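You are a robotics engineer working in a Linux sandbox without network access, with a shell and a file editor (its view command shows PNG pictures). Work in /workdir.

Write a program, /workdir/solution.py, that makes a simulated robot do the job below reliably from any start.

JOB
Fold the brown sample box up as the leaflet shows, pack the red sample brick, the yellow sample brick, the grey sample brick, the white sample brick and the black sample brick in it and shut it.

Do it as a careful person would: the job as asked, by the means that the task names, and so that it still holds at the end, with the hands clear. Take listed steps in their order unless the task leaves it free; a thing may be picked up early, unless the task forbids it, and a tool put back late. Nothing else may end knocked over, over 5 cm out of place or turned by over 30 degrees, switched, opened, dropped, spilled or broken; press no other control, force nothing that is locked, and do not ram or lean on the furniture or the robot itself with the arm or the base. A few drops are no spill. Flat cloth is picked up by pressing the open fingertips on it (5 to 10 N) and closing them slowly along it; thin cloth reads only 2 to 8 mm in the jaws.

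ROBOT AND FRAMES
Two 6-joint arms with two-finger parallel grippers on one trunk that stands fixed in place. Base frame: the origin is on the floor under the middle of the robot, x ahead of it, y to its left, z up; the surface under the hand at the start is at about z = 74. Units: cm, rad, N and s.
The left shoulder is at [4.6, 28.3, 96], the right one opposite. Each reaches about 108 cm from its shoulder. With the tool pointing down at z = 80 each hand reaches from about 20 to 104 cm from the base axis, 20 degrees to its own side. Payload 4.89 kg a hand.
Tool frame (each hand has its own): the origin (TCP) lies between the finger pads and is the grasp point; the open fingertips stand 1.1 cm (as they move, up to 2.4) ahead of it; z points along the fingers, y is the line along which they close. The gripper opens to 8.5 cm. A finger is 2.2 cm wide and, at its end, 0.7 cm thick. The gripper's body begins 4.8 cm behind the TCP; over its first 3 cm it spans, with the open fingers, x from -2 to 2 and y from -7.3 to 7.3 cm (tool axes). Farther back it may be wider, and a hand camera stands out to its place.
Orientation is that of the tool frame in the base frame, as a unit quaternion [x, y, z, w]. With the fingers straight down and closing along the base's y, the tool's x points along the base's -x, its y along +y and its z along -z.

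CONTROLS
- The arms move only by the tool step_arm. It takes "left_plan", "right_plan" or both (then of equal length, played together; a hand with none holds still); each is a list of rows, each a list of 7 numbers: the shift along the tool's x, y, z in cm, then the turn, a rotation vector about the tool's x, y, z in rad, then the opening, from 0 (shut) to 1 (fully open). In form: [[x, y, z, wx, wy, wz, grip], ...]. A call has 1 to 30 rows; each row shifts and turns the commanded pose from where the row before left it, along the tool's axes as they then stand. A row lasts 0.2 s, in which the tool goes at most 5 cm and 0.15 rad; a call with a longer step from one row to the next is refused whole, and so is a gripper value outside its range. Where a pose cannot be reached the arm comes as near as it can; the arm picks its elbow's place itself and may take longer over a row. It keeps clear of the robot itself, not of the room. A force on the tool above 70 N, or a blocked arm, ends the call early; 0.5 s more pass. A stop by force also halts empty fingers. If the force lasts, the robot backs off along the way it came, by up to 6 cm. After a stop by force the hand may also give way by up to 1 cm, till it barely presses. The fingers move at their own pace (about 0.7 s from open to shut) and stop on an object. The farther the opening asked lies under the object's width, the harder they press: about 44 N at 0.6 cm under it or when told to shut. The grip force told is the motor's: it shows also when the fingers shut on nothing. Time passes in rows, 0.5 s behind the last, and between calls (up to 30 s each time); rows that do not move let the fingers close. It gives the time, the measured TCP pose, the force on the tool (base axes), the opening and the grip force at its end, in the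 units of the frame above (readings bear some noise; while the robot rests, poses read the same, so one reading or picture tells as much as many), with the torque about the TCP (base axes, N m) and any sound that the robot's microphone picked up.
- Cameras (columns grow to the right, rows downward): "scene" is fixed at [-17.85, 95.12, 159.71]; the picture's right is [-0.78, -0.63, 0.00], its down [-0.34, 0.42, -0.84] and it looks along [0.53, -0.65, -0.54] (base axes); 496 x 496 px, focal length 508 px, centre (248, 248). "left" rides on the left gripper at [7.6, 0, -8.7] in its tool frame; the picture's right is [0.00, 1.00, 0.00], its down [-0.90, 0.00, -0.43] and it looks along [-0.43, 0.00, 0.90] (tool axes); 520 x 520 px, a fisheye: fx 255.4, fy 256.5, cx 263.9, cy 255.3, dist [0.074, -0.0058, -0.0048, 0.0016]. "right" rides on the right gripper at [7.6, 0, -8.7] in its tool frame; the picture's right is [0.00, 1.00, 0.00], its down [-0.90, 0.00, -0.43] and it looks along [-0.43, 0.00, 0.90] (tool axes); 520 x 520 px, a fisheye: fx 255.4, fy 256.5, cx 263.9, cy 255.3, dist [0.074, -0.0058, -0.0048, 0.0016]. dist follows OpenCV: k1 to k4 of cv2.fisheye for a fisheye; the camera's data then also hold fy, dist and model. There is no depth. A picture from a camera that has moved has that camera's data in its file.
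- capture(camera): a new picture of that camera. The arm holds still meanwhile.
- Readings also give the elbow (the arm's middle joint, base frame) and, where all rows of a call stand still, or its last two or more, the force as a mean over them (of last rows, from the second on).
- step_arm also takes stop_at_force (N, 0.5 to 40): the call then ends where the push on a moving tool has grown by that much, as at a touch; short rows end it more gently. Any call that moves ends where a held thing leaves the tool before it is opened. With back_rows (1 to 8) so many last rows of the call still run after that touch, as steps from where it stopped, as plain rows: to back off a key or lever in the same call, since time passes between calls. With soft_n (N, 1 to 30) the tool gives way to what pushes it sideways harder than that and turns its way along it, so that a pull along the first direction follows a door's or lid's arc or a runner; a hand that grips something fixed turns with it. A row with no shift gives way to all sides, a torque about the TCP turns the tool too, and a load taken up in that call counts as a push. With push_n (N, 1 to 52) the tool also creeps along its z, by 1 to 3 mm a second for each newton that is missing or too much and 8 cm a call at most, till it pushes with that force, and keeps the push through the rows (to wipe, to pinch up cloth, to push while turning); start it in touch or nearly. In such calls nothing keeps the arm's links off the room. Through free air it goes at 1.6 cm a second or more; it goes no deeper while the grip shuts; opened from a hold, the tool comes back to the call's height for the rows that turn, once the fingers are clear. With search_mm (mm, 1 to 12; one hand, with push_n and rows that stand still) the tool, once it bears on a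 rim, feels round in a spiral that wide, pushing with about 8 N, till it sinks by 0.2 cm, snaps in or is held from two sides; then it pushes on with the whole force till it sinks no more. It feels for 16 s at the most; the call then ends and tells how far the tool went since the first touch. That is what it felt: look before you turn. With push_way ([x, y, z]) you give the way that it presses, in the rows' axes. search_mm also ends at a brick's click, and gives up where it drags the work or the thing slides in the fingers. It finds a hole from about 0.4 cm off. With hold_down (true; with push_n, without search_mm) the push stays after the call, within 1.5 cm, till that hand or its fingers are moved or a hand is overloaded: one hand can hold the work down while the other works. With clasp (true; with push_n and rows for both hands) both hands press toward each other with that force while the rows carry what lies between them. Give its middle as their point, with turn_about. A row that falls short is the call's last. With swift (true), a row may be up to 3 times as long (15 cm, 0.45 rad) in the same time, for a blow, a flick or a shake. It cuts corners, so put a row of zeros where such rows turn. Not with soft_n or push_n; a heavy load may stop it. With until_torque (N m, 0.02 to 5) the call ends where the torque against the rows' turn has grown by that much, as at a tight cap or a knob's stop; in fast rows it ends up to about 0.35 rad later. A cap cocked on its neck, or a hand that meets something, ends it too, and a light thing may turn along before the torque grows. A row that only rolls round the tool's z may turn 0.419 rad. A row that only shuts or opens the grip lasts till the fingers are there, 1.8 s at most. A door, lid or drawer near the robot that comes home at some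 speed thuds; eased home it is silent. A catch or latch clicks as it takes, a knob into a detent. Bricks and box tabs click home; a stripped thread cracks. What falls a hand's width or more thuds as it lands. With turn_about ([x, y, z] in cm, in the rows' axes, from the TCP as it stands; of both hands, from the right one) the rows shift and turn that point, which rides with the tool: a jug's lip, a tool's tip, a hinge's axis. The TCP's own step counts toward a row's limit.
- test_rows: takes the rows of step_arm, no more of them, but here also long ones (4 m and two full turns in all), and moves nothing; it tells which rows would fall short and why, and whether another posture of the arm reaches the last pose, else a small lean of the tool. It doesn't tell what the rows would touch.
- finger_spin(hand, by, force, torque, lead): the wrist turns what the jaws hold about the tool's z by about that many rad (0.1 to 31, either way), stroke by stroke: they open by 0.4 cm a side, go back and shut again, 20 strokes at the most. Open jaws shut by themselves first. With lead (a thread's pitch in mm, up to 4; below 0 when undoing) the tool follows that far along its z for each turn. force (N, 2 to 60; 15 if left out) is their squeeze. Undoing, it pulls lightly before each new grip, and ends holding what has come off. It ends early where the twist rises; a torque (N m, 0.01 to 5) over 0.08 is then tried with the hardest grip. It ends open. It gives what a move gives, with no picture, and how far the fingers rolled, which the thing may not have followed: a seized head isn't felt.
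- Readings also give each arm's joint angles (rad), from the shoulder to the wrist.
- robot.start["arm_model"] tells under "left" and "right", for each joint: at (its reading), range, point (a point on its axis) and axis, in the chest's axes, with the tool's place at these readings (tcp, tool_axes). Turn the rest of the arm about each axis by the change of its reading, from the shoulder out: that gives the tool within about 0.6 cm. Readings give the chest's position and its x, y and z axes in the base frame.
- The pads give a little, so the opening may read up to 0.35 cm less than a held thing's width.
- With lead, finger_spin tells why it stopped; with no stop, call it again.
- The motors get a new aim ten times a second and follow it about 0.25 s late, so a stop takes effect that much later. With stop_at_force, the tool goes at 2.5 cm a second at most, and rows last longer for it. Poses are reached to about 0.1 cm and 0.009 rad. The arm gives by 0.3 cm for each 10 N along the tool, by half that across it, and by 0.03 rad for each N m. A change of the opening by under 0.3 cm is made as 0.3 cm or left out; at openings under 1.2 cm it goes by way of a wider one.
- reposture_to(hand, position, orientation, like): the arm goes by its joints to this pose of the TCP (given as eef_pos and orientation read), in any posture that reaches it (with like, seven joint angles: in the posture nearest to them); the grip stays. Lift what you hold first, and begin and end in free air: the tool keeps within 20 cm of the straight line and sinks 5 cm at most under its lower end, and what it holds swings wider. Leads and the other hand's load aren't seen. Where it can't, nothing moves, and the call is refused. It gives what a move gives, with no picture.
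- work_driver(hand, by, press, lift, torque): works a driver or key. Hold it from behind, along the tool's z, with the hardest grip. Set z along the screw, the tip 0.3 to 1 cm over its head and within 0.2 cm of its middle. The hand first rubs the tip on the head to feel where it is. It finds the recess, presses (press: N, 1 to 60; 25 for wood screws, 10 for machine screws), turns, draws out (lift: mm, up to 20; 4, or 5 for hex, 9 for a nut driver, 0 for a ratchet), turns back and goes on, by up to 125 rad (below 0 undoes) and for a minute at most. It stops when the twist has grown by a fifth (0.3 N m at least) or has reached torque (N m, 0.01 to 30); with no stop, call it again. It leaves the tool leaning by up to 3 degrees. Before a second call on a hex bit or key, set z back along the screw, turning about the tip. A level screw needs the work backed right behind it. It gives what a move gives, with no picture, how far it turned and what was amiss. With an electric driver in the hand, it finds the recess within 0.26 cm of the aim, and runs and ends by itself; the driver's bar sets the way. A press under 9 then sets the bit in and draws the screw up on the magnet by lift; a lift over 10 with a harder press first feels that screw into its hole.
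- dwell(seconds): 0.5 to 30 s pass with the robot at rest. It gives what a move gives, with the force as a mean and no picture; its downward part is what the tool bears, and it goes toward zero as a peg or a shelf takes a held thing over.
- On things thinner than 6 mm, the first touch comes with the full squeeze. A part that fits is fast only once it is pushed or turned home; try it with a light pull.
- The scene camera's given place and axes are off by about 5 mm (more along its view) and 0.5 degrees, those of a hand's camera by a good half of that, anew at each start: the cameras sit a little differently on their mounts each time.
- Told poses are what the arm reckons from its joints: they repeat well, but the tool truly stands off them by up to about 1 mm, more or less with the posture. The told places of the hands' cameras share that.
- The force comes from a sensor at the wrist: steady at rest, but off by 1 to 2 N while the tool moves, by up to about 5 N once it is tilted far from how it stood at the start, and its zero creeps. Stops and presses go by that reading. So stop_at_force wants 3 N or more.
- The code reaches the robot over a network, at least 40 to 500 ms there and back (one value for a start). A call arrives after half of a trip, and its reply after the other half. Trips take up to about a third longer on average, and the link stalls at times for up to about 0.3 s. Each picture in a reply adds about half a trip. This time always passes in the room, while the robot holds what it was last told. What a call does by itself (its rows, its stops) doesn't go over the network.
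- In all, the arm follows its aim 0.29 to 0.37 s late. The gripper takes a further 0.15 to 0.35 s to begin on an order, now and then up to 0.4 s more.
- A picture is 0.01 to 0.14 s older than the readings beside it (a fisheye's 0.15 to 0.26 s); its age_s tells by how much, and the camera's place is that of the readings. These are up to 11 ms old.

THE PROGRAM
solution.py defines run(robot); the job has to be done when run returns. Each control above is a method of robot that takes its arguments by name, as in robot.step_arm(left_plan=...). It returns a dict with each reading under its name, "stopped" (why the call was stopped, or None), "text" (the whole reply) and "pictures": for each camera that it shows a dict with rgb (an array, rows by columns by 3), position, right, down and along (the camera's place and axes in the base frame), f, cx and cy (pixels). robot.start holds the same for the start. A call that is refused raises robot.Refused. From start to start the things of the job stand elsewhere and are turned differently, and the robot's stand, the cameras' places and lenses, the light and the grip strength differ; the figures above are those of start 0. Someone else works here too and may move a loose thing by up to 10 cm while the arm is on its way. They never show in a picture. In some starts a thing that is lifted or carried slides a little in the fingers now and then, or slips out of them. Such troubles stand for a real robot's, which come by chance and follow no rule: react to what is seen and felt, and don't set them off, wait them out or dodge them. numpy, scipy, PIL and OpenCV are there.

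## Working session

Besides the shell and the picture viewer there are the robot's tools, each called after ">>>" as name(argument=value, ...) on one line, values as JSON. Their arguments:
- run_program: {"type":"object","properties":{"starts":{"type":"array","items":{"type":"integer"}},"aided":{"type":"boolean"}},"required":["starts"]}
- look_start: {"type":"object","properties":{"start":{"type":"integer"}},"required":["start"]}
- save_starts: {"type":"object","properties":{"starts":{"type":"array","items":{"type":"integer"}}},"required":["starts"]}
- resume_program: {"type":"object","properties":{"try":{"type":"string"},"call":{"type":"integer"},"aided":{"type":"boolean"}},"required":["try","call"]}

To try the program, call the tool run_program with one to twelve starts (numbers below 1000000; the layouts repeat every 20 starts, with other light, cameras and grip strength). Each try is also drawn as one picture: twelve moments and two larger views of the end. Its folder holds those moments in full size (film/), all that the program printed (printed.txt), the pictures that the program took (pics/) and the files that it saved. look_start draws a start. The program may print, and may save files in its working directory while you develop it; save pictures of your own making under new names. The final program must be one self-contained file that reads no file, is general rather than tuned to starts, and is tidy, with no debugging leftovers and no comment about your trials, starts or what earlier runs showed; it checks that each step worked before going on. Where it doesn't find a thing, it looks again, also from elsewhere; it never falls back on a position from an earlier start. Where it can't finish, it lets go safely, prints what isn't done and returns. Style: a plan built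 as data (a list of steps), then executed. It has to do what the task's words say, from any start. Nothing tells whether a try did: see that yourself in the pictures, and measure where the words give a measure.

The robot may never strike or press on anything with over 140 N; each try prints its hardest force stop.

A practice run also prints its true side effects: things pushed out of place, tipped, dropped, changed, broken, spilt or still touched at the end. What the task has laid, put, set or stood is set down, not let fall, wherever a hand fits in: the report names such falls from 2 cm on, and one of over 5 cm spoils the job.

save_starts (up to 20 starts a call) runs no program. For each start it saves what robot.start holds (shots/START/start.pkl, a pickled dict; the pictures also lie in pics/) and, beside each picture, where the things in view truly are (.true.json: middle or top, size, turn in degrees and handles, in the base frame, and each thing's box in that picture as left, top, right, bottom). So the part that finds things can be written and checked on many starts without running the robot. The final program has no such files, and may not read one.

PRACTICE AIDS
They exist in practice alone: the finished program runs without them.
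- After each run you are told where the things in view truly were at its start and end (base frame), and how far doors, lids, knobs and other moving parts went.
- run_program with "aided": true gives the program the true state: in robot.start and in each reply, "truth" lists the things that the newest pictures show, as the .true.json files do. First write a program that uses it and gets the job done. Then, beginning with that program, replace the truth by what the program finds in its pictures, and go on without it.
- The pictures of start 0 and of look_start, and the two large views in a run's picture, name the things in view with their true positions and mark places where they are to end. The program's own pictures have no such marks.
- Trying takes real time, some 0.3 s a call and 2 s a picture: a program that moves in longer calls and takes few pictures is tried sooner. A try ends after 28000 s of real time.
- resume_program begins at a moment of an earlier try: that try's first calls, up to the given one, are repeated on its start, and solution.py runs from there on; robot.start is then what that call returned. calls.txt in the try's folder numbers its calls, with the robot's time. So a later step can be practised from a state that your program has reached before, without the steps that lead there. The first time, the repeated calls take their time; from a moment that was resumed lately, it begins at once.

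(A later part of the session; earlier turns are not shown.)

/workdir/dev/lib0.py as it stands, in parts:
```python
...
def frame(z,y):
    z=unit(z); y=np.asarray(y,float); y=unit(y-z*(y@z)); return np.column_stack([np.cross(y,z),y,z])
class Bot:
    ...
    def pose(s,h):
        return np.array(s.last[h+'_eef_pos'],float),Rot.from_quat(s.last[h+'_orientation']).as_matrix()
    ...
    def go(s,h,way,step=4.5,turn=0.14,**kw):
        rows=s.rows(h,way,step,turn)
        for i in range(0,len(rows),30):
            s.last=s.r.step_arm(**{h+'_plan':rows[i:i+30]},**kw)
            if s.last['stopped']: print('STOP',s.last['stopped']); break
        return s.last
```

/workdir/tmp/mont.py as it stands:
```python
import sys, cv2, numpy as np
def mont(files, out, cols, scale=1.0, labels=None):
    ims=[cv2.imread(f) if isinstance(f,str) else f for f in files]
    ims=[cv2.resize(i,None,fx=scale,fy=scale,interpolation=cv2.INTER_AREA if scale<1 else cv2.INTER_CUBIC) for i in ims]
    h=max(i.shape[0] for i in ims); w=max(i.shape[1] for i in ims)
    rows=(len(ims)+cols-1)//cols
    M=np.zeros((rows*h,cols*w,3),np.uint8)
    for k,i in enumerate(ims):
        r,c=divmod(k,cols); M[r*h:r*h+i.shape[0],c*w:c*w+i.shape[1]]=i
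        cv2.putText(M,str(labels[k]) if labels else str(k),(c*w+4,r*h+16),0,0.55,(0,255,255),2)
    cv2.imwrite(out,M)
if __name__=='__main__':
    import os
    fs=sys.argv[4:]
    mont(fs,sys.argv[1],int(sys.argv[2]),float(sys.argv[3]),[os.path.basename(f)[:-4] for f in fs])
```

>>> run_program(starts=[0], aided=true)

```text
start 0: the program ran to its end; ended at 21 s after 22 calls; force stops 0; side effects: none; picture: runs/002_start0/film.png
truly, at the start (base frame, cm): brown sample box middle [64.6, -2.3, 74.1], turned -115.0 degrees; red sample brick middle [38.3, -5.7, 74.9], turned 96.0 degrees; brown sample box inside top [64.8, -2.4, 74.3], turned -115.0 degrees; yellow sample brick middle [35.1, -16.7, 74.9], turned 54.0 degrees; grey sample brick middle [44.8, -42.2, 74.9], turned 22.0 degrees; white sample brick middle [47.4, 24.3, 74.9], turned 94.0 degrees; black sample brick middle [57.5, 26.2, 74.9], turned -180.0 degrees; brown sample box right side middle [59.5, -13.2, 74.1], turned to 0.0 degrees (shut 90.0, open 0.0); brown sample box right back ear middle [68.3, -17.3, 74.1], turned to 0.0 degrees (shut 90.0, open 0.0); brown sample box right front ear middle [50.5, -8.9, 74.1], turned to -0.0 degrees (shut 90.0, open 0.0); brown sample box left front ear middle [60.7, 12.8, 74.1], turned to -0.0 degrees (shut 90.0, open 0.0); leaflet middle [81.1, 35.6, 87.3], turned -97.0 degrees; brown sample box right lid wing middle [77.4, -20.5, 74.1], turned to 0.0 degrees (shut 90.0, open 0.0); brown sample box left side middle [69.8, 8.6, 74.1], turned to 0.0 degrees (shut 90.0, open 0.0); brown sample box inner wall middle [51.0, 4.2, 74.1], turned to 0.0 degrees (shut 90.0, open 0.0); brown sample box wall top middle [53.4, 3.0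, 74.1], turned to -0.0 degrees (shut 90.0, open 0.0)
truly, at the end (base frame, cm): brown sample box middle [64.6, -2.3, 74.1], turned -115.0 degrees; red sample brick middle [38.3, -5.7, 74.9], turned 96.0 degrees; brown sample box inside top [64.8, -2.4, 74.3], turned -115.0 degrees; yellow sample brick middle [35.1, -16.7, 74.9], turned 54.0 degrees; grey sample brick middle [44.8, -42.2, 74.9], turned 22.0 degrees; white sample brick middle [47.4, 24.3, 74.9], turned 94.0 degrees; black sample brick middle [57.5, 26.2, 74.9], turned -180.0 degrees; leaflet middle [81.1, 35.6, 87.3], turned -97.0 degrees; brown sample box left front ear middle [60.7, 12.8, 74.1], turned to -0.0 degrees (shut 90.0, open 0.0); brown sample box left side middle [69.8, 8.6, 74.1], turned to 0.0 degrees (shut 90.0, open 0.0); brown sample box left back ear middle [78.6, 4.4, 74.1], turned to 0.0 degrees (shut 90.0, open 0.0); brown sample box right side middle [59.5, -13.2, 74.1], turned to 0.0 degrees (shut 90.0, open 0.0); brown sample box front wall middle [55.8, 1.9, 74.1], turned to -0.0 degrees (shut 90.0, open 0.0); brown sample box right back ear middle [68.3, -17.3, 74.1], turned to 0.0 degrees (shut 90.0, open 0.0); brown sample box wall top middle [53.4, 3.0, 74.1], turned to -0.0 degrees (shut 90.0, open 0.0); brown sample box inner wall middle [51.0, 4.2, 74.1], turned to 0.0 degrees (shut 90.0, open 0.0)
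truly, parts that move: brown sample box right side turns from 90 (shut) to 0 (open) degrees: 0 at the start, 0 to 0 on the way, 0 at the end; brown sample box right back ear turns from 90 (shut) to 0 (open) degrees: 0 at the start, 0 to 0 on the way, 0 at the end; brown sample box right front ear turns from 90 (shut) to 0 (open) degrees: -0 at the start, -0 to -0 on the way, -0 at the end; brown sample box left front ear turns from 90 (shut) to 0 (open) degrees: -0 at the start, -0 to -0 on the way, -0 at the end; brown sample box right lid wing turns from 90 (shut) to 0 (open) degrees: 0 at the start, 0 to 0 on the way, 0 at the end; brown sample box left side turns from 90 (shut) to 0 (open) degrees: 0 at the start, 0 to 0 on the way, 0 at the end; brown sample box inner wall turns from 90 (shut) to 0 (open) degrees: 0 at the start, 0 to 0 on the way, 0 at the end; brown sample box wall top turns from 90 (shut) to 0 (open) degrees: -0 at the start, -0 to -0 on the way, -0 at the end
16.8
left_eef_pos: [76.06, 50.33, 92.82]
left_orientation: [0.058, 0.946, -0.019, 0.318]
left_contact_force: [1.2, -1.8, -0.2]
left_ft_torque: [0.16, 0.09, 0.09]
left_opening: 8.53
left_finger_force: 0.0
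left_joint angles: [-0.419, 0.452, 0.0, 1.899, 2.929, 1.257, -0.445]
left_elbow: [23.31, 48.9, 134.22]
right_eef_pos: [55.45, -23.89, 103.71]
right_orientation: [-0.001, 1.0, 0.0, 0.0]
right_contact_force: [0.1, -0.1, -0.3]
right_ft_torque: [0.0, 0.01, 0.0]
right_opening: 8.53
right_finger_force: 0.0
right_joint angles: [0.094, 0.075, 0.0, 1.766, 1.841, 1.571, 0.093]
right_elbow: [9.1, -40.99, 138.4]
left joints allow a turn about the tool's z of: [2.618, -3.491]
chest position: [0.01, 0.03, 96.0]
chest axes: [[1.0, 0.0001, 0.0], [-0.0001, 1.0, 0.0], [0.0, 0.0, 1.0]] []
[71.97698174 46.79526405 90.0862062 ] clock: 18.5
left_eef_pos: [71.94, 46.84, 90.14]
left_orientation: [0.059, 0.945, -0.017, 0.32]
left_contact_force: [1.1, -0.9, 1.0]
left_ft_torque: [0.07, 0.2, 0.0]
left_opening: 8.53
left_finger_force: 0.0
left_joint angles: [-0.389, 0.426, 0.0, 2.053, 3.068, 1.272, -0.422]
left_elbow: [22.51, 47.99, 134.69]
right_eef_pos: [55.44, -23.92, 103.7]
right_orientation: [-0.001, 1.0, 0.0, -0.001]
right_contact_force: [0.2, -0.4, -0.3]
right_ft_torque: [0.05, 0.02, 0.01]
right_opening: 8.53
right_finger_force: 0.1
right_joint angles: [0.094, 0.075, 0.0, 1.766, 1.841, 1.571, 0.093]
right_elbow: [9.1, -40.99, 138.4]
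left joints allow a turn about the tool's z of: [2.618, -3.491]
chest position: [0.01, 0.03, 96.0]
chest axes: [[1.0, 0.0, 0.0], [0.0, 1.0, 0.0], [0.0, 0.0, 1.0]] []
[69.53959488 26.94434101 90.0862062 ] clock: 20.8
left_eef_pos: [69.54, 26.97, 90.09]
left_orientation: [0.059, 0.945, -0.02, 0.322]
left_contact_force: [1.2, -1.0, 0.7]
left_ft_torque: [0.08, 0.18, 0.02]
left_opening: 8.53
left_finger_force: 0.0
left_joint angles: [-0.005, 0.426, 0.0, 2.08, 3.161, 1.491, -0.103]
left_elbow: [23.6, 41.39, 134.7]
right_eef_pos: [55.44, -23.93, 103.7]
right_orientation: [-0.001, 1.0, 0.0, -0.001]
right_contact_force: [0.1, -0.5, -0.2]
right_ft_torque: [0.06, 0.0, 0.01]
right_opening: 8.53
right_finger_force: 0.1
right_joint angles: [0.094, 0.075, 0.0, 1.766, 1.841, 1.571, 0.093]
right_elbow: [9.1, -40.99, 138.4]
left joints allow a turn about the tool's z of: [2.967, -3.142]
chest position: [0.01, 0.02, 96.0]
chest axes: [[1.0, -0.0001, 0.0], [0.0001, 1.0, 0.0001], [0.0, -0.0001, 1.0]] []
taken dict_keys(['stopped', 'text', 'taken', 'truth', 'pictures'])
```

```bash
cd /workdir; ls runs/002_start0 runs/002_start0/*/; head -c 1500 runs/002_start0/printed.txt; cat runs/002_start0/calls.txt | head; python3 -c "
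import sys,glob,cv2; sys.path.insert(0,'tmp')
from mont import mont
fs=sorted(glob.glob('runs/002_start0/pics/*left.png'))
print(fs)
mont([cv2.imread(f)[::-1,::-1][100:].copy() for f in fs],'tmp/a.png',4,0.95)
"
```

```text
runs/002_start0:
calls.txt
film
film.png
pics
printed.txt
solution.py

runs/002_start0/film/:
00_0s.png
01_0s.png
02_6s.png
03_6s.png
04_6s.png
05_11s.png
06_11s.png
07_17s.png
08_17s.png
09_17s.png
10_21s.png
11_21s.png

runs/002_start0/pics/:
000_left.json
000_left.png
000_right.json
000_right.png
000_scene.json
000_scene.png
002_left.json
002_left.png
004_left.json
004_left.png
007_left.json
007_left.png
009_left.json
009_left.png
011_left.json
011_left.png
014_left.json
014_left.png
016_left.json
016_left.png
018_left.json
018_left.png
021_left.json
021_left.png
023_left.json
023_left.png
025_left.json
025_left.png
['Refused', '_answer', '_n', 'start']
dict_keys(['brown sample box', 'red sample brick', 'brown sample box inside', 'yellow sample brick', 'grey sample brick', 'white sample brick', 'black sample brick', 'brown sample box right side', 'brown sample box right back ear', 'brown sample box right front ear', 'brown sample box left front ear', 'leaflet', 'brown sample box right lid wing', 'brown sample box left side', 'brown sample box inner wall', 'brown sample box wall top'])
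[62.83269834 37.84294261 98.64412779] clock: 1.8
left_eef_pos: [62.76, 37.79, 98.66]
left_orientation: [0.056, 0.945, -0.02, 0.322]
left_contact_force: [1.8, -0.6, 0.7]
left_ft_torque: [0.04, 0.24, -0.03]
left_opening: 8.53
left_finger_force: 0.0
left_joint angles: [-0.265, 0.068, 0.0, 2.241, 2.927, 1.339, -0.309]
left_elbow: [8.89, 42.11, 138.41]
right_eef_pos: [55.46, -23.89, 103.7]
right_orientation: [-0.001, 1.0, 0.0, 0.0]
right_contact_force: [0.3, 0.2, -0.5]
right_ft_torque: [-0.04, 0.05, 0.0]
right_opening: 8.53
right_finger_force: 0.1
right_joint angles: [0.094, 0.075, 0.0, 1.766, 1.841, 1.571, 0.093]
right_elbow: [9.1, -40.99, 138.4]
left joints allow a turn about the tool's z of: [2.618, -3.316]
chest position: [0.02, 0.04, 96.0]
chest axes: [[1.0, 0.0001, -0.0001], [-0.0001, 1.0, 0.0], [0.0001, 0.0, 1.0]] []
[79.18986107 49.93967313 98.97929696] clock: 4.1
left_eef_pos: [79.28, 49.9, 98.95]
left_orientation: [0.061, 0.945, -0.021, 0.321]
left_contact_force: [1.3, -0.8, 1.0]
left_ft_torque: [0.07,1 1.8 s step_arm
2 2.1 s capture
3 4.1 s step_arm
4 4.4 s capture
5 6.0 s step_arm
6 6.2 s capture
7 7.9 s step_arm
8 8.2 s capture
9 9.6 s step_arm
10 9.9 s capture
['runs/002_start0/pics/000_left.png', 'runs/002_start0/pics/002_left.png', 'runs/002_start0/pics/004_left.png', 'runs/002_start0/pics/007_left.png', 'runs/002_start0/pics/009_left.png', 'runs/002_start0/pics/011_left.png', 'runs/002_start0/pics/014_left.png', 'runs/002_start0/pics/016_left.png', 'runs/002_start0/pics/018_left.png', 'runs/002_start0/pics/021_left.png', 'runs/002_start0/pics/023_left.png', 'runs/002_start0/pics/025_left.png']
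```

View /workdir/tmp/a.png

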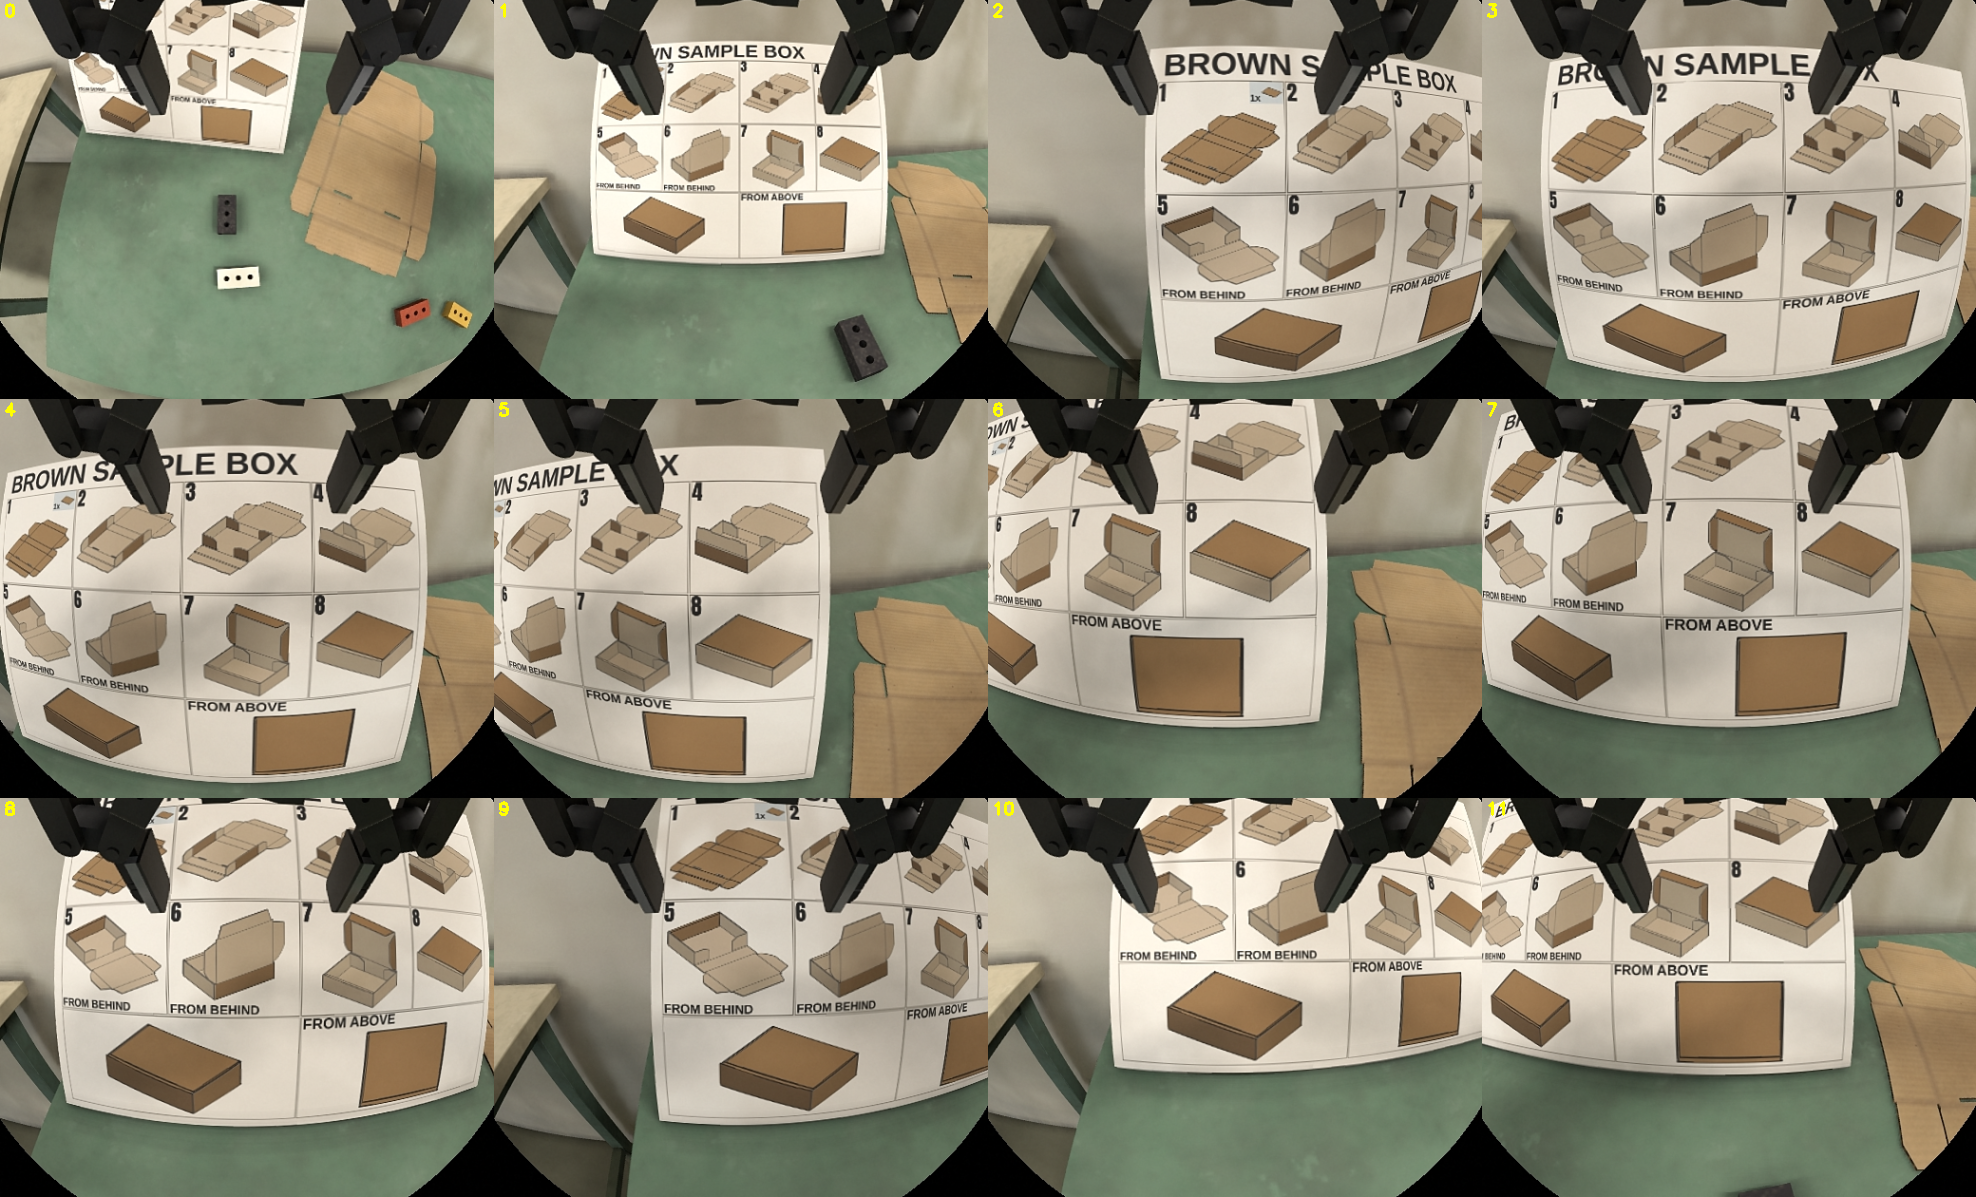

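```bash
cd /workdir; python3 -c "
import sys,glob,cv2; sys.path.insert(0,'tmp')
from mont import mont
fs=sorted(glob.glob('runs/002_start0/pics/*left.png'))
I=[cv2.imread(f)[::-1,::-1][100:].copy() for f in fs]
def cr(k,x,y):
    r,c=divmod(k,4); x=int((x-c*494)/0.95); y=int((y-r*399)/0.95)
    return I[k][max(0,y-60):y+60,x-75:x+75]
mont([cr(2,1220,148),cr(3,1718,135),cr(4,246,538),cr(5,752,538),cr(9,725,955),cr(8,235,955),cr(7,1728,560),cr(6,1250,560),cr(10,1235,1015),cr(11,1730,1020)],'tmp/a.png',4,3.3,list(range(1,11)))
"
cat > dev/e2.py <<'E'
def run(robot):
    b=Bot(robot)
    c=np.array([64.6, -2.3, 74.3]); yaw=np.radians(-115)
    u=np.array([np.cos(yaw),np.sin(yaw),0]); f=np.array([-np.sin(yaw),np.cos(yaw),0]); Z=np.array([0,0,1.])
    a=np.radians(90+25.5)
    R=frame(f*np.cos(a)-Z*np.sin(a),-u)
    a=np.radians(90)
    R=frame(f*np.cos(a)-Z*np.sin(a),-u)
    b.go('left',[((40,40,106),b.pose('left')[1],1)])
    for du,dv,dist in [(0,0,34),(0,10,26),(0,-10,26),(8,-16,15),(0,-16,15),(-8,-16,15),(-8,-8,15),(0,-8,15),(8,-8,15),(8,4,15),(0,4,15),(-6,4,15),(-6,14,15),(0,14,15),(8,14,15),(4,22,15),(-4,22,15)]:
        cam=c+u*du+f*(dv-3)+Z*dist
        p=cam-R@np.array([7.6,0,-8.7])
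        r=b.go('right',[(p,R,1)])
        r=robot.capture(camera='right')
        for t in r['truth']:
            if t['name'] not in seen:
                seen.add(t['name']); print(t)
seen=set()
E
cat dev/lib0.py dev/e2.py > solution.py
```

```text
(no output)
```

View /workdir/tmp/a.png

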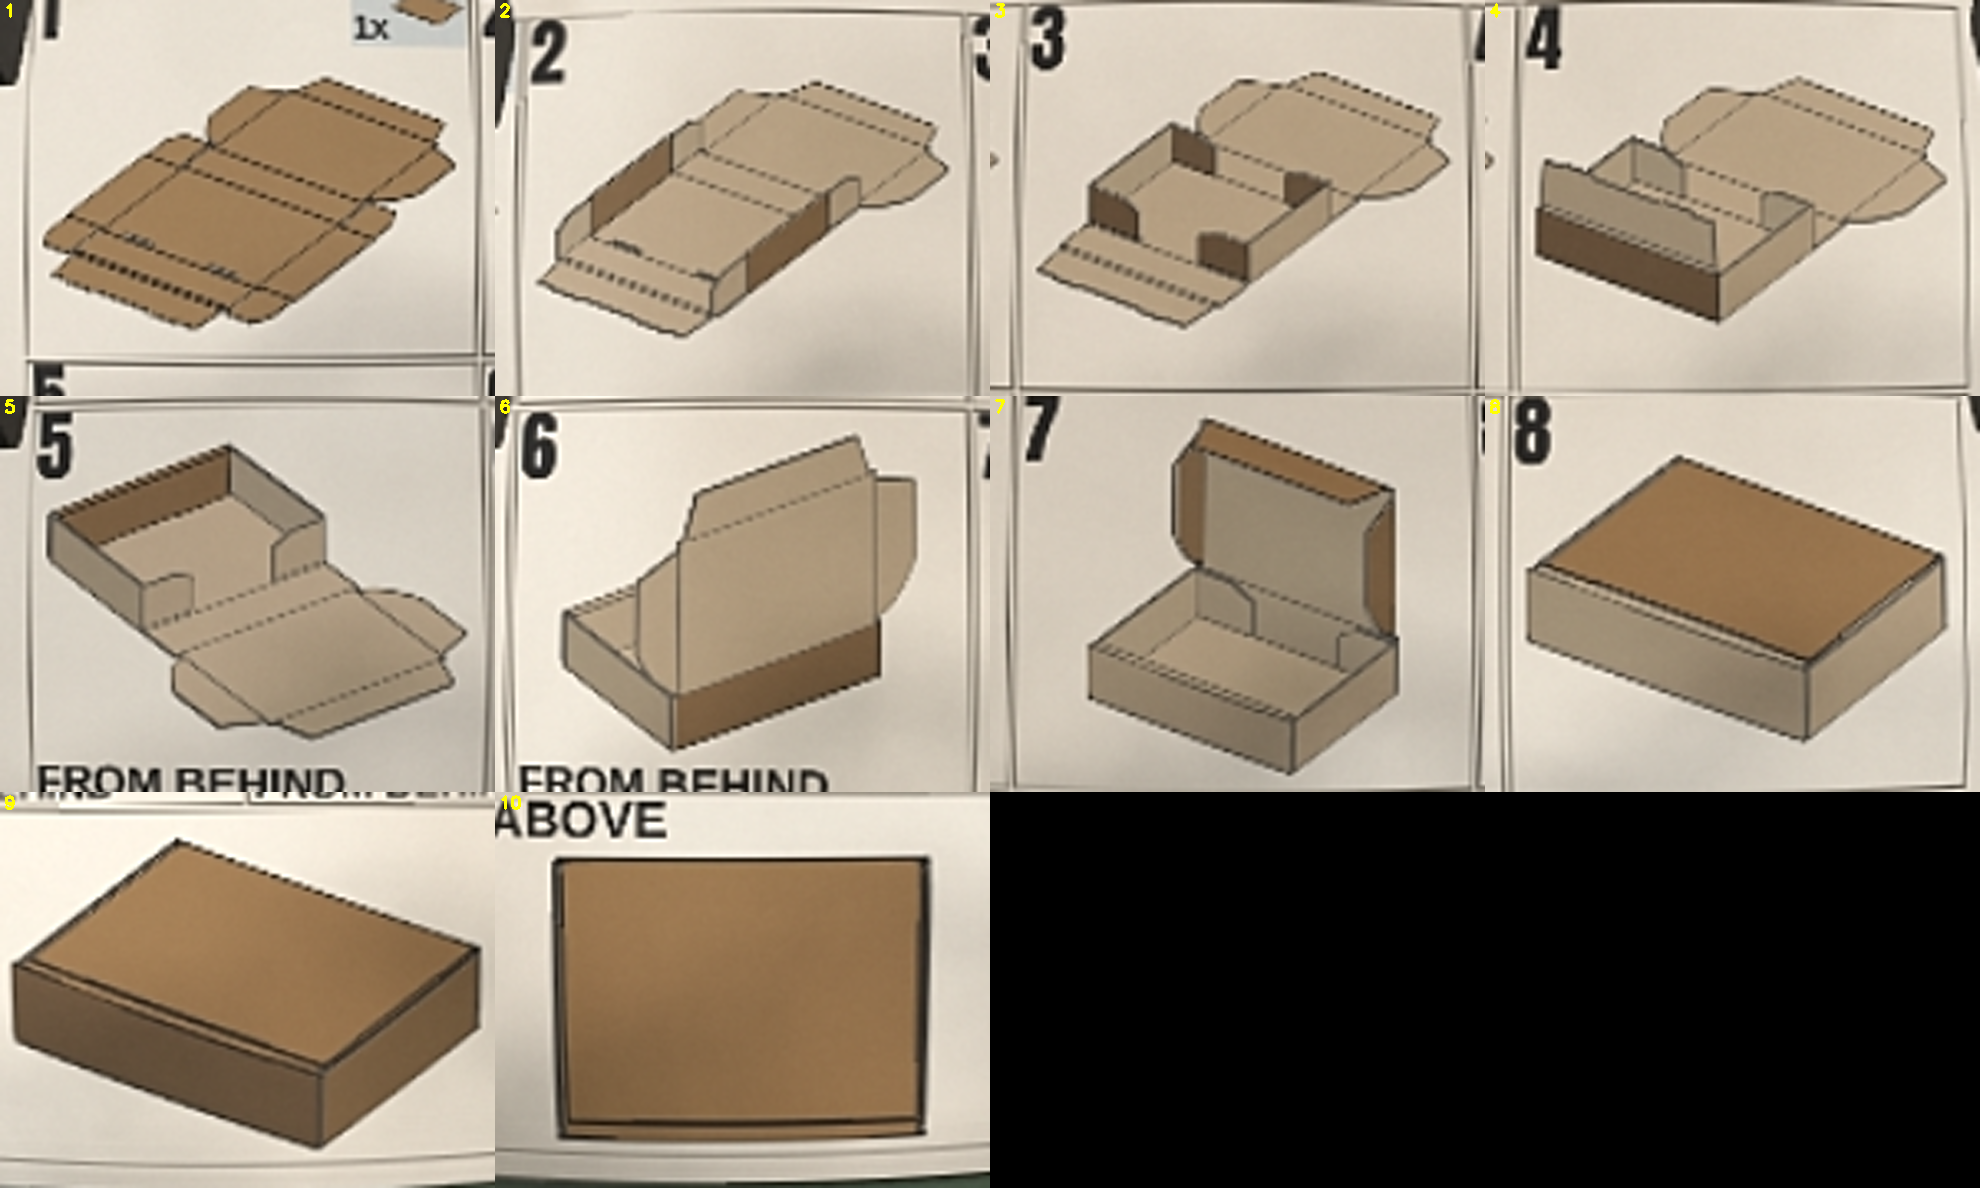

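>>> run_program(starts=[0], aided=true)

```text
start 0: the program ran to its end; ended at 34 s after 35 calls; force stops 0; side effects: none; picture: runs/003_start0/film.png
truly, at the start (base frame, cm): brown sample box middle [64.6, -2.3, 74.1], turned -115.0 degrees; red sample brick middle [38.3, -5.7, 74.9], turned 96.0 degrees; brown sample box inside top [64.8, -2.4, 74.3], turned -115.0 degrees; yellow sample brick middle [35.1, -16.7, 74.9], turned 54.0 degrees; grey sample brick middle [44.8, -42.2, 74.9], turned 22.0 degrees; white sample brick middle [47.4, 24.3, 74.9], turned 94.0 degrees; black sample brick middle [57.5, 26.2, 74.9], turned -180.0 degrees; brown sample box right side middle [59.5, -13.2, 74.1], turned to 0.0 degrees (shut 90.0, open 0.0); brown sample box right back ear middle [68.3, -17.3, 74.1], turned to 0.0 degrees (shut 90.0, open 0.0); brown sample box right front ear middle [50.5, -8.9, 74.1], turned to -0.0 degrees (shut 90.0, open 0.0); brown sample box left front ear middle [60.7, 12.8, 74.1], turned to -0.0 degrees (shut 90.0, open 0.0); leaflet middle [81.1, 35.6, 87.3], turned -97.0 degrees; brown sample box right lid wing middle [77.4, -20.5, 74.1], turned to 0.0 degrees (shut 90.0, open 0.0); brown sample box left side middle [69.8, 8.6, 74.1], turned to 0.0 degrees (shut 90.0, open 0.0); brown sample box inner wall middle [51.0, 4.2, 74.1], turned to 0.0 degrees (shut 90.0, open 0.0); brown sample box wall top middle [53.4, 3.0, 74.1], turned to -0.0 degrees (shut 90.0, open 0.0)
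truly, at the end (base frame, cm): brown sample box middle [64.6, -2.3, 74.1], turned -115.0 degrees; red sample brick middle [38.3, -5.7, 74.9], turned 96.0 degrees; brown sample box inside top [64.8, -2.4, 74.3], turned -115.0 degrees; yellow sample brick middle [35.1, -16.7, 74.9], turned 54.0 degrees; grey sample brick middle [44.8, -42.2, 74.9], turned 22.0 degrees; white sample brick middle [47.4, 24.3, 74.9], turned 94.0 degrees; black sample brick middle [57.5, 26.2, 74.9], turned -180.0 degrees; brown sample box lid flap middle [89.8, -14.2, 74.1], turned to 0.0 degrees (shut 90.0, open 0.0); brown sample box lid middle [81.8, -10.4, 74.1], turned to 0.0 degrees (shut 90.0, open 0.0); brown sample box left lid wing middle [86.8, -0.6, 74.1], turned to 0.0 degrees (shut 90.0, open 0.0); brown sample box right lid wing middle [77.4, -20.5, 74.1], turned to 0.0 degrees (shut 90.0, open 0.0); brown sample box back wall middle [73.5, -6.5, 74.1], turned to -0.0 degrees (shut 90.0, open 0.0); brown sample box left back ear middle [78.6, 4.4, 74.1], turned to 0.0 degrees (shut 90.0, open 0.0); brown sample box right back ear middle [68.3, -17.3, 74.1], turned to 0.0 degrees (shut 90.0, open 0.0); brown sample box left side middle [69.8, 8.6, 74.1], turned to 0.0 degrees (shut 90.0, open 0.0); brown sample box right side middle [59.5, -13.2, 74.1], turned to 0.0 degrees (shut 90.0, open 0.0)
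truly, parts that move: brown sample box right side turns from 90 (shut) to 0 (open) degrees: 0 at the start, 0 to 0 on the way, 0 at the end; brown sample box right back ear turns from 90 (shut) to 0 (open) degrees: 0 at the start, 0 to 0 on the way, 0 at the end; brown sample box right front ear turns from 90 (shut) to 0 (open) degrees: -0 at the start, -0 to -0 on the way, -0 at the end; brown sample box left front ear turns from 90 (shut) to 0 (open) degrees: -0 at the start, -0 to -0 on the way, -0 at the end; brown sample box right lid wing turns from 90 (shut) to 0 (open) degrees: 0 at the start, 0 to 0 on the way, 0 at the end; brown sample box left side turns from 90 (shut) to 0 (open) degrees: 0 at the start, 0 to 0 on the way, 0 at the end; brown sample box inner wall turns from 90 (shut) to 0 (open) degrees: 0 at the start, 0 to 0 on the way, 0 at the end; brown sample box wall top turns from 90 (shut) to 0 (open) degrees: -0 at the start, -0 to -0 on the way, -0 at the end
w': 0.0, 'shut_open': [90.0, 0.0]}
{'name': 'brown sample box right side', 'centre': [59.5, -13.2, 74.1], 'moves': 'turns', 'axis': [-0.9, 0.43, 0.0], 'pivot': [60.5, -11.0, 74.1], 'now': 0.0, 'shut_open': [90.0, 0.0]}
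{'name': 'brown sample box left back ear', 'centre': [78.6, 4.4, 74.1], 'handles': [[80.0, 2.7, 74.1]], 'moves': 'turns', 'axis': [-0.43, -0.9, 0.0], 'pivot': [76.2, 5.6, 74.1], 'now': 0.0, 'shut_open': [90.0, 0.0]}
{'name': 'brown sample box right back ear', 'centre': [68.3, -17.3, 74.1], 'handles': [[70.3, -17.8, 74.1]], 'moves': 'turns', 'axis': [-0.43, -0.9, 0.0], 'pivot': [65.9, -16.2, 74.1], 'now': 0.0, 'shut_open': [90.0, 0.0]}
{'name': 'brown sample box front wall', 'centre': [55.8, 1.9, 74.1], 'moves': 'turns', 'axis': [0.43, 0.9, 0.0], 'pivot': [57.9, 0.9, 74.1], 'now': -0.0, 'shut_open': [90.0, 0.0]}
{'name': 'brown sample box lid', 'centre': [81.8, -10.4, 74.1], 'moves': 'turns', 'axis': [-0.43, -0.9, 0.0], 'pivot': [75.6, -7.5, 74.1], 'now': 0.0, 'shut_open': [90.0, 0.0]}
{'name': 'brown sample box wall top', 'centre': [53.4, 3.0, 74.1], 'moves': 'turns', 'axis': [0.43, 0.9, 0.0], 'pivot': [53.7, 2.9, 74.1], 'now': -0.0, 'shut_open': [90.0, 0.0]}
{'name': 'brown sample box left lid wing', 'centre': [86.8, -0.6, 74.1], 'handles': [[88.3, 0.1, 74.1]], 'moves': 'turns', 'axis': [0.9, -0.43, 0.0], 'pivot': [85.8, -2.1, 74.1], 'now': 0.0, 'shut_open': [90.0, 0.0]}
{'name': 'brown sample box right lid wing', 'centre': [77.4, -20.5, 74.1], 'handles': [[77.8, -22.1, 74.1]], 'moves': 'turns', 'axis': [-0.9, 0.43, 0.0], 'pivot': [77.9, -18.7, 74.1], 'now': 0.0, 'shut_open': [90.0, 0.0]}
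{'name': 'brown sample box lid flap', 'centre': [89.8, -14.2, 74.1], 'handles': [[90.9, -14.7, 74.1]], 'moves': 'turns', 'axis': [-0.43, -0.9, 0.0], 'pivot': [88.1, -13.4, 74.1], 'now': 0.0, 'shut_open': [90.0, 0.0]}
{'name': 'brown sample box inner wall', 'centre': [51.0, 4.2, 74.1], 'handles': [[49.6, 4.8, 74.1]], 'moves': 'turns', 'axis': [0.43, 0.9, 0.0], 'pivot': [53.1, 3.2, 74.1], 'now': 0.0, 'shut_open': [90.0, 0.0]}
{'name': 'brown sample box right front ear', 'centre': [50.5, -8.9, 74.1], 'handles': [[48.6, -7.5, 74.1]], 'moves': 'turns', 'axis': [0.43, 0.9, 0.0], 'pivot': [53.1, -10.2, 74.1], 'now': -0.0, 'shut_open': [90.0, 0.0]}
{'name': 'brown sample box left front ear', 'centre': [60.7, 12.8, 74.1], 'handles': [[58.3, 12.9, 74.1]], 'moves': 'turns', 'axis': [0.43, 0.9, 0.0], 'pivot': [63.4, 11.6, 74.1], 'now': -0.0, 'shut_open': [90.0, 0.0]}
```

```bash
cd /workdir; cat > tmp/vis.py <<'E'
import json, cv2, numpy as np, glob
def load(f):
    d=json.load(open(f[:-4]+'.json')); 
    for k in ('position','right','down','along'): d[k]=np.array(d[k],float)
    d['rgb']=cv2.imread(f)[...,::-1].copy(); return d
def project(p,P):
    d=np.asarray(P,float)-p['position']
    x=d@p['right']; y=d@p['down']; z=d@p['along']
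    if p.get('model')=='fisheye':
        r=np.hypot(x,y)+1e-9; t=np.arctan2(r,z); k=p['dist']; t2=t*t
        td=t*(1+t2*(k[0]+t2*(k[1]+t2*(k[2]+t2*k[3]))))
        return np.stack([p['cx']+p['f']*td*x/r,p['cy']+p['fy']*td*y/r],-1)
    return np.stack([p['cx']+p['f']*x/z,p['cy']+p['f']*y/z],-1)
def ortho(p,c,yaw,xr,yr,res,z):
    u=np.array([np.cos(yaw),np.sin(yaw),0]); f=np.array([-np.sin(yaw),np.cos(yaw),0])
    X,Y=np.meshgrid(np.arange(xr[0],xr[1],res),np.arange(yr[1],yr[0],-res))
    P=np.array([c[0],c[1],z])+X[...,None]*u+Y[...,None]*f
    q=project(p,P).astype(np.float32)
    return cv2.remap(p['rgb'],q[...,0],q[...,1],cv2.INTER_CUBIC),q,P
E
python3 - <<'E'
import sys; sys.path.insert(0,'/workdir/tmp')
from vis import *
fs=sorted(glob.glob('/workdir/runs/003_start0/pics/*right.png'))[1:]
print(len(fs))
acc=0;W=0
for f in fs[1:]:
    p=load(f)
    im,q,P=ortho(p,(64.6,-2.3),np.radians(-115.2),(-16,16),(-20,32),0.03,74.3)
    d=np.linalg.norm(P-p['position'],axis=-1)
    ok=(q[...,1]<285)&(q[...,1]>20)&(np.hypot(q[...,0]-264,q[...,1]-255)<250)
    w=ok*(10/d)**30
    acc=acc+im*w[...,None]; W=W+w
im=(acc/(W[...,None]+1e-30)).astype(np.uint8)[...,::-1].copy()
for x in range(-16,17,2):
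    cv2.line(im,(int((x+16)/.03),0),(int((x+16)/.03),12),(0,0,0)); cv2.putText(im,str(x),(int((x+16)/.03)-8,26),0,.45,(0,0,0))
for y in range(-20,33,2):
    cv2.line(im,(0,int((32-y)/.03)),(12,int((32-y)/.03)),(0,0,0)); cv2.putText(im,str(y),(14,int((32-y)/.03)+4),0,.45,(0,0,0))
cv2.imwrite('/workdir/tmp/ortho.png',im)
E
```

```text
17
```

View /workdir/tmp/ortho.png

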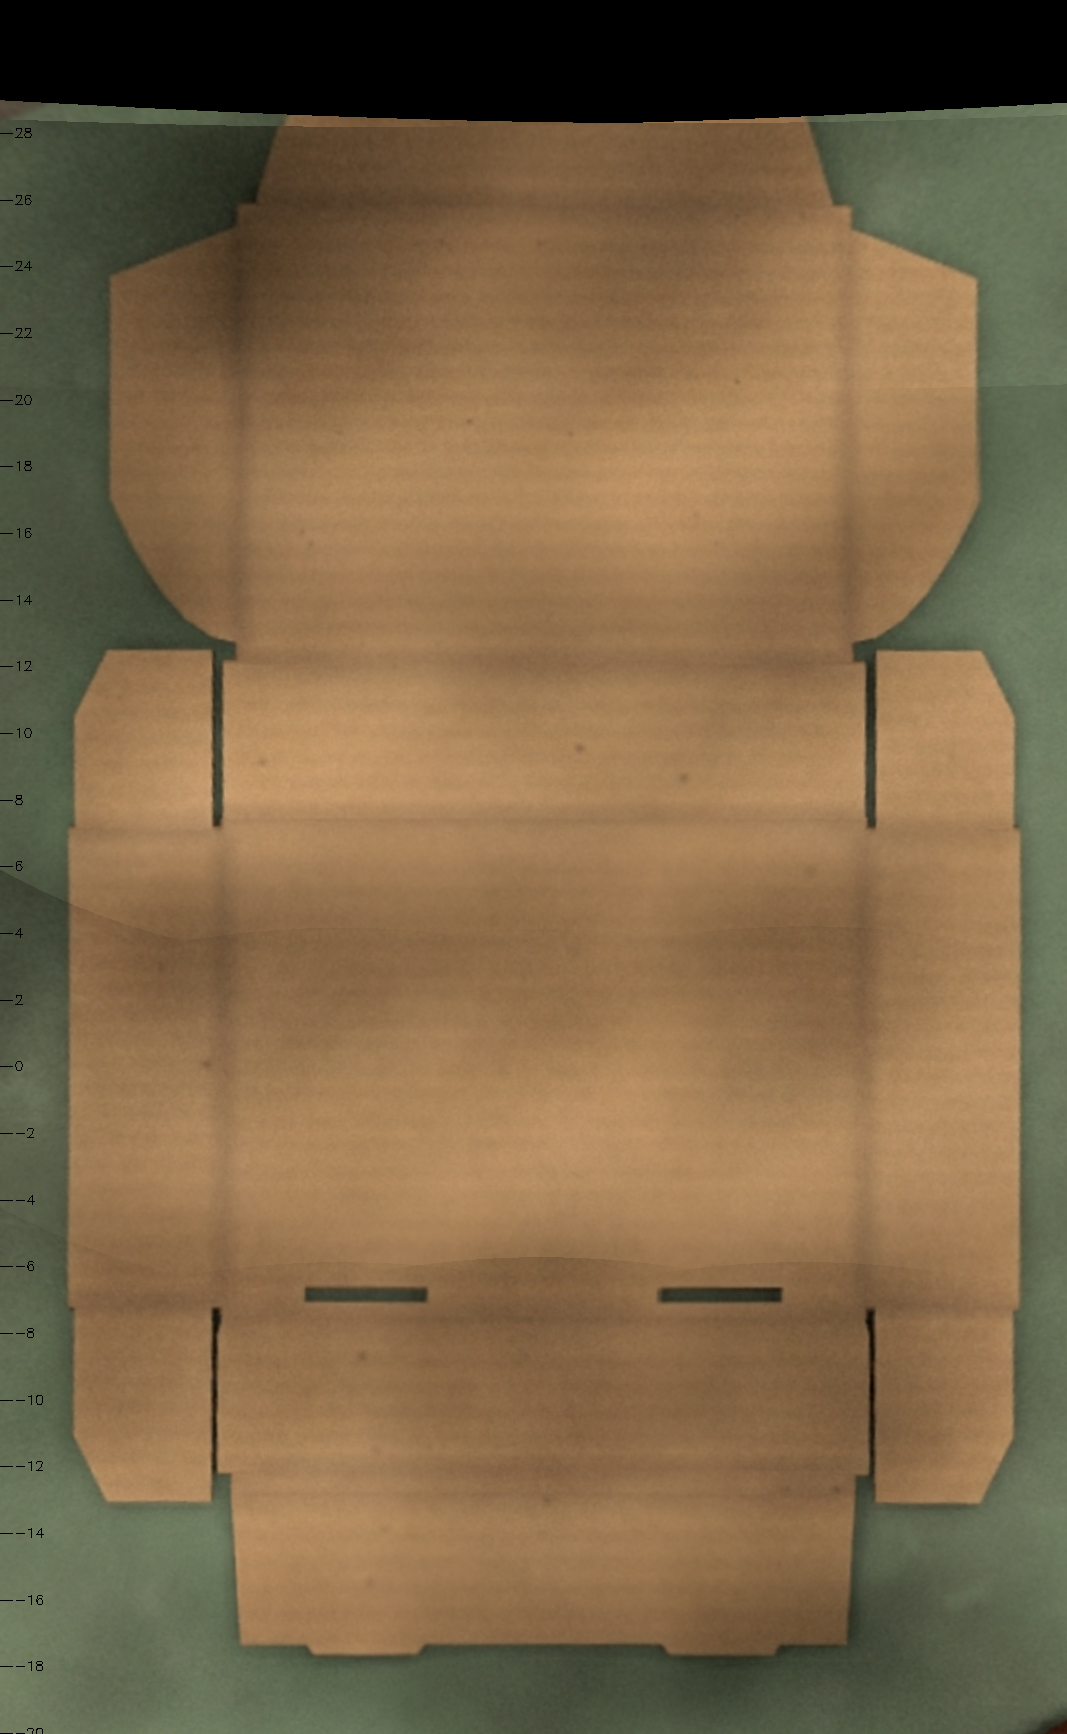

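```bash
cd /workdir; cat > dev/lib1.py <<'E'
import numpy as np, cv2, time
from scipy.spatial.transform import Rotation as Rot
np.set_printoptions(precision=2,suppress=True,linewidth=200)
A=lambda *v: np.array(v,float)
def unit(v):
    v=np.asarray(v,float); return v/np.linalg.norm(v)
def frame(z,y):
    z=unit(z); y=np.asarray(y,float); y=unit(y-z*(y@z)); return np.column_stack([np.cross(y,z),y,z])
def rot(axis,deg): return Rot.from_rotvec(unit(axis)*np.radians(deg)).as_matrix()
SHORT={'right side':'Rs','left side':'Ls','right front ear':'RFe','left front ear':'LFe','right back ear':'RBe','left back ear':'LBe','front wall':'Fw','wall top':'Wt','inner wall':'Iw','back wall':'Bw','lid':'Lid','left lid wing':'Lw','right lid wing':'Rw','lid flap':'Fl'}
class Bot:
    def __init__(s,robot):
        s.r=robot; s.last=robot.start; s.T={}
        s.note(robot.start)
        s.setbox()
    def note(s,r):
        s.now={t['name']:t for t in r.get('truth',[])}
        s.T.update(s.now)
    def setbox(s):
        b=s.T['brown sample box']; s.c=A(b['centre'][0],b['centre'][1],74.0); s.B=rot((0,0,1),b['yaw'])
    def pose(s,h):
        return s.B.T@(np.array(s.last[h+'_eef_pos'],float)-s.c),s.B.T@Rot.from_quat(s.last[h+'_orientation']).as_matrix()
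    def tip(s,h,off=(0,0,2.4)):
        p,R=s.pose(h); return p+R@A(*off)
    def rows(s,h,way,step=4.5,turn=0.14,off=(0,0,2.4)):
        p,R=s.pose(h); out=[]; off=A(*off); t=p+R@off
        for (q,Q,g) in way:
            q=np.asarray(q,float)
            w=Rot.from_matrix(R.T@Q).as_rotvec()
            n=max(1,int(np.ceil(max(np.linalg.norm(q-t)/step,np.linalg.norm(w)/turn))))
            d=(q-t)/n
            for i in range(n):
                R2=R@Rot.from_rotvec(w/n).as_matrix(); t=t+d; p2=t-R2@off
                out.append([*map(float,R.T@(p2-p)),*map(float,w/n),float(g)])
                R=R2; p=p2
        return out
    def go(s,h,way,step=4.3,turn=0.14,off=(0,0,2.4),**kw):
        rows=s.rows(h,way,step,turn,off)
        for i in range(0,len(rows),30):
            s.last=s.r.step_arm(**{h+'_plan':rows[i:i+30]},**kw); s.note(s.last)
            if s.last['stopped']: print('STOP',s.last['stopped'][:150]); break
        for l in s.last['text'].split('\n'):
            if not l.startswith(('left_','right_','chest','clock','left joints','right joints')): print('   TEXT',l[:200])
        return s.last
    def force(s,h): return s.B.T@A(*s.last[h+'_contact_force'])
    def log(s,tag,h=None,cam=None):
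        if cam:
            for c in cam.split(): s.note(s.r.capture(camera=c))
        b=s.now.get('brown sample box')
        t=' '.join(f"{SHORT[n[17:]]}={t['now']:.0f}" for n,t in s.now.items() if n[17:] in SHORT and abs(t['now'])>0.5)
        bb=f"box={(s.B.T@(A(*b['centre'])-s.c)).round(1)},{b['yaw']:.0f},t{b['tilt']}" if b else ''
        print(f"{s.last['clock']:.0f}s",tag,*([f'{x[0]}:{s.tip(x)} F{s.force(x).round(1)}' for x in h.split()] if h else []),t,bb)
E
cat > dev/e3.py <<'E'
def run(robot):
    b=Bot(robot)
    print(b.last['left_orientation'])
    D=frame((0,0,-1),(-1,0,0))
    RL=rot((0,1,0),-25)@D
    b.go('left',[((-3,0,12),RL,0),((-3,0,1.5),RL,0)]); b.log('L above','left')
    b.go('left',[((-3,0,-0.5),RL,0)],stop_at_force=4); b.log('L touch','left')
    b.last=robot.step_arm(left_plan=[[0,0,0,0,0,0,0]]*6,push_n=15,hold_down=True,push_way=list(map(float,RL.T@A(0,0,-1)))); print(b.last['text']); b.log('L hold','left')
    b.go('right',[((15.6,0,12),D,0),((15.6,0,1),D,0)]); b.log('R above','right',cam='scene')
    b.go('right',[((15.6,0,-0.5),D,0)],stop_at_force=3,step=0.2); b.log('R touch','right')
    for i in range(2):
        b.last=robot.step_arm(right_plan=[[0,0,0,0,0,0,0]]*2); b.log('zero','right')
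    z=b.tip('right')[2]+0.1
    b.go('right',[((15.6,0,z),D,0)]); b.log('R up','right')
    b.go('right',[((14.5,0,z),D,0)],stop_at_force=4,step=0.1); b.log('R edge','right left',cam='right')
    t=b.tip('right')
    for a in [5,10,15,20,30,40,50]:
        a=np.radians(a)
        b.go('right',[((t[0]-4.6*(1-np.cos(a))-0.05,0,z+4.6*np.sin(a)),D,0)]); b.log('lift','right',cam='right')
    b.log('end',cam='scene left')
E
cat dev/lib1.py dev/e3.py > solution.py
```

```text
(no output)
```

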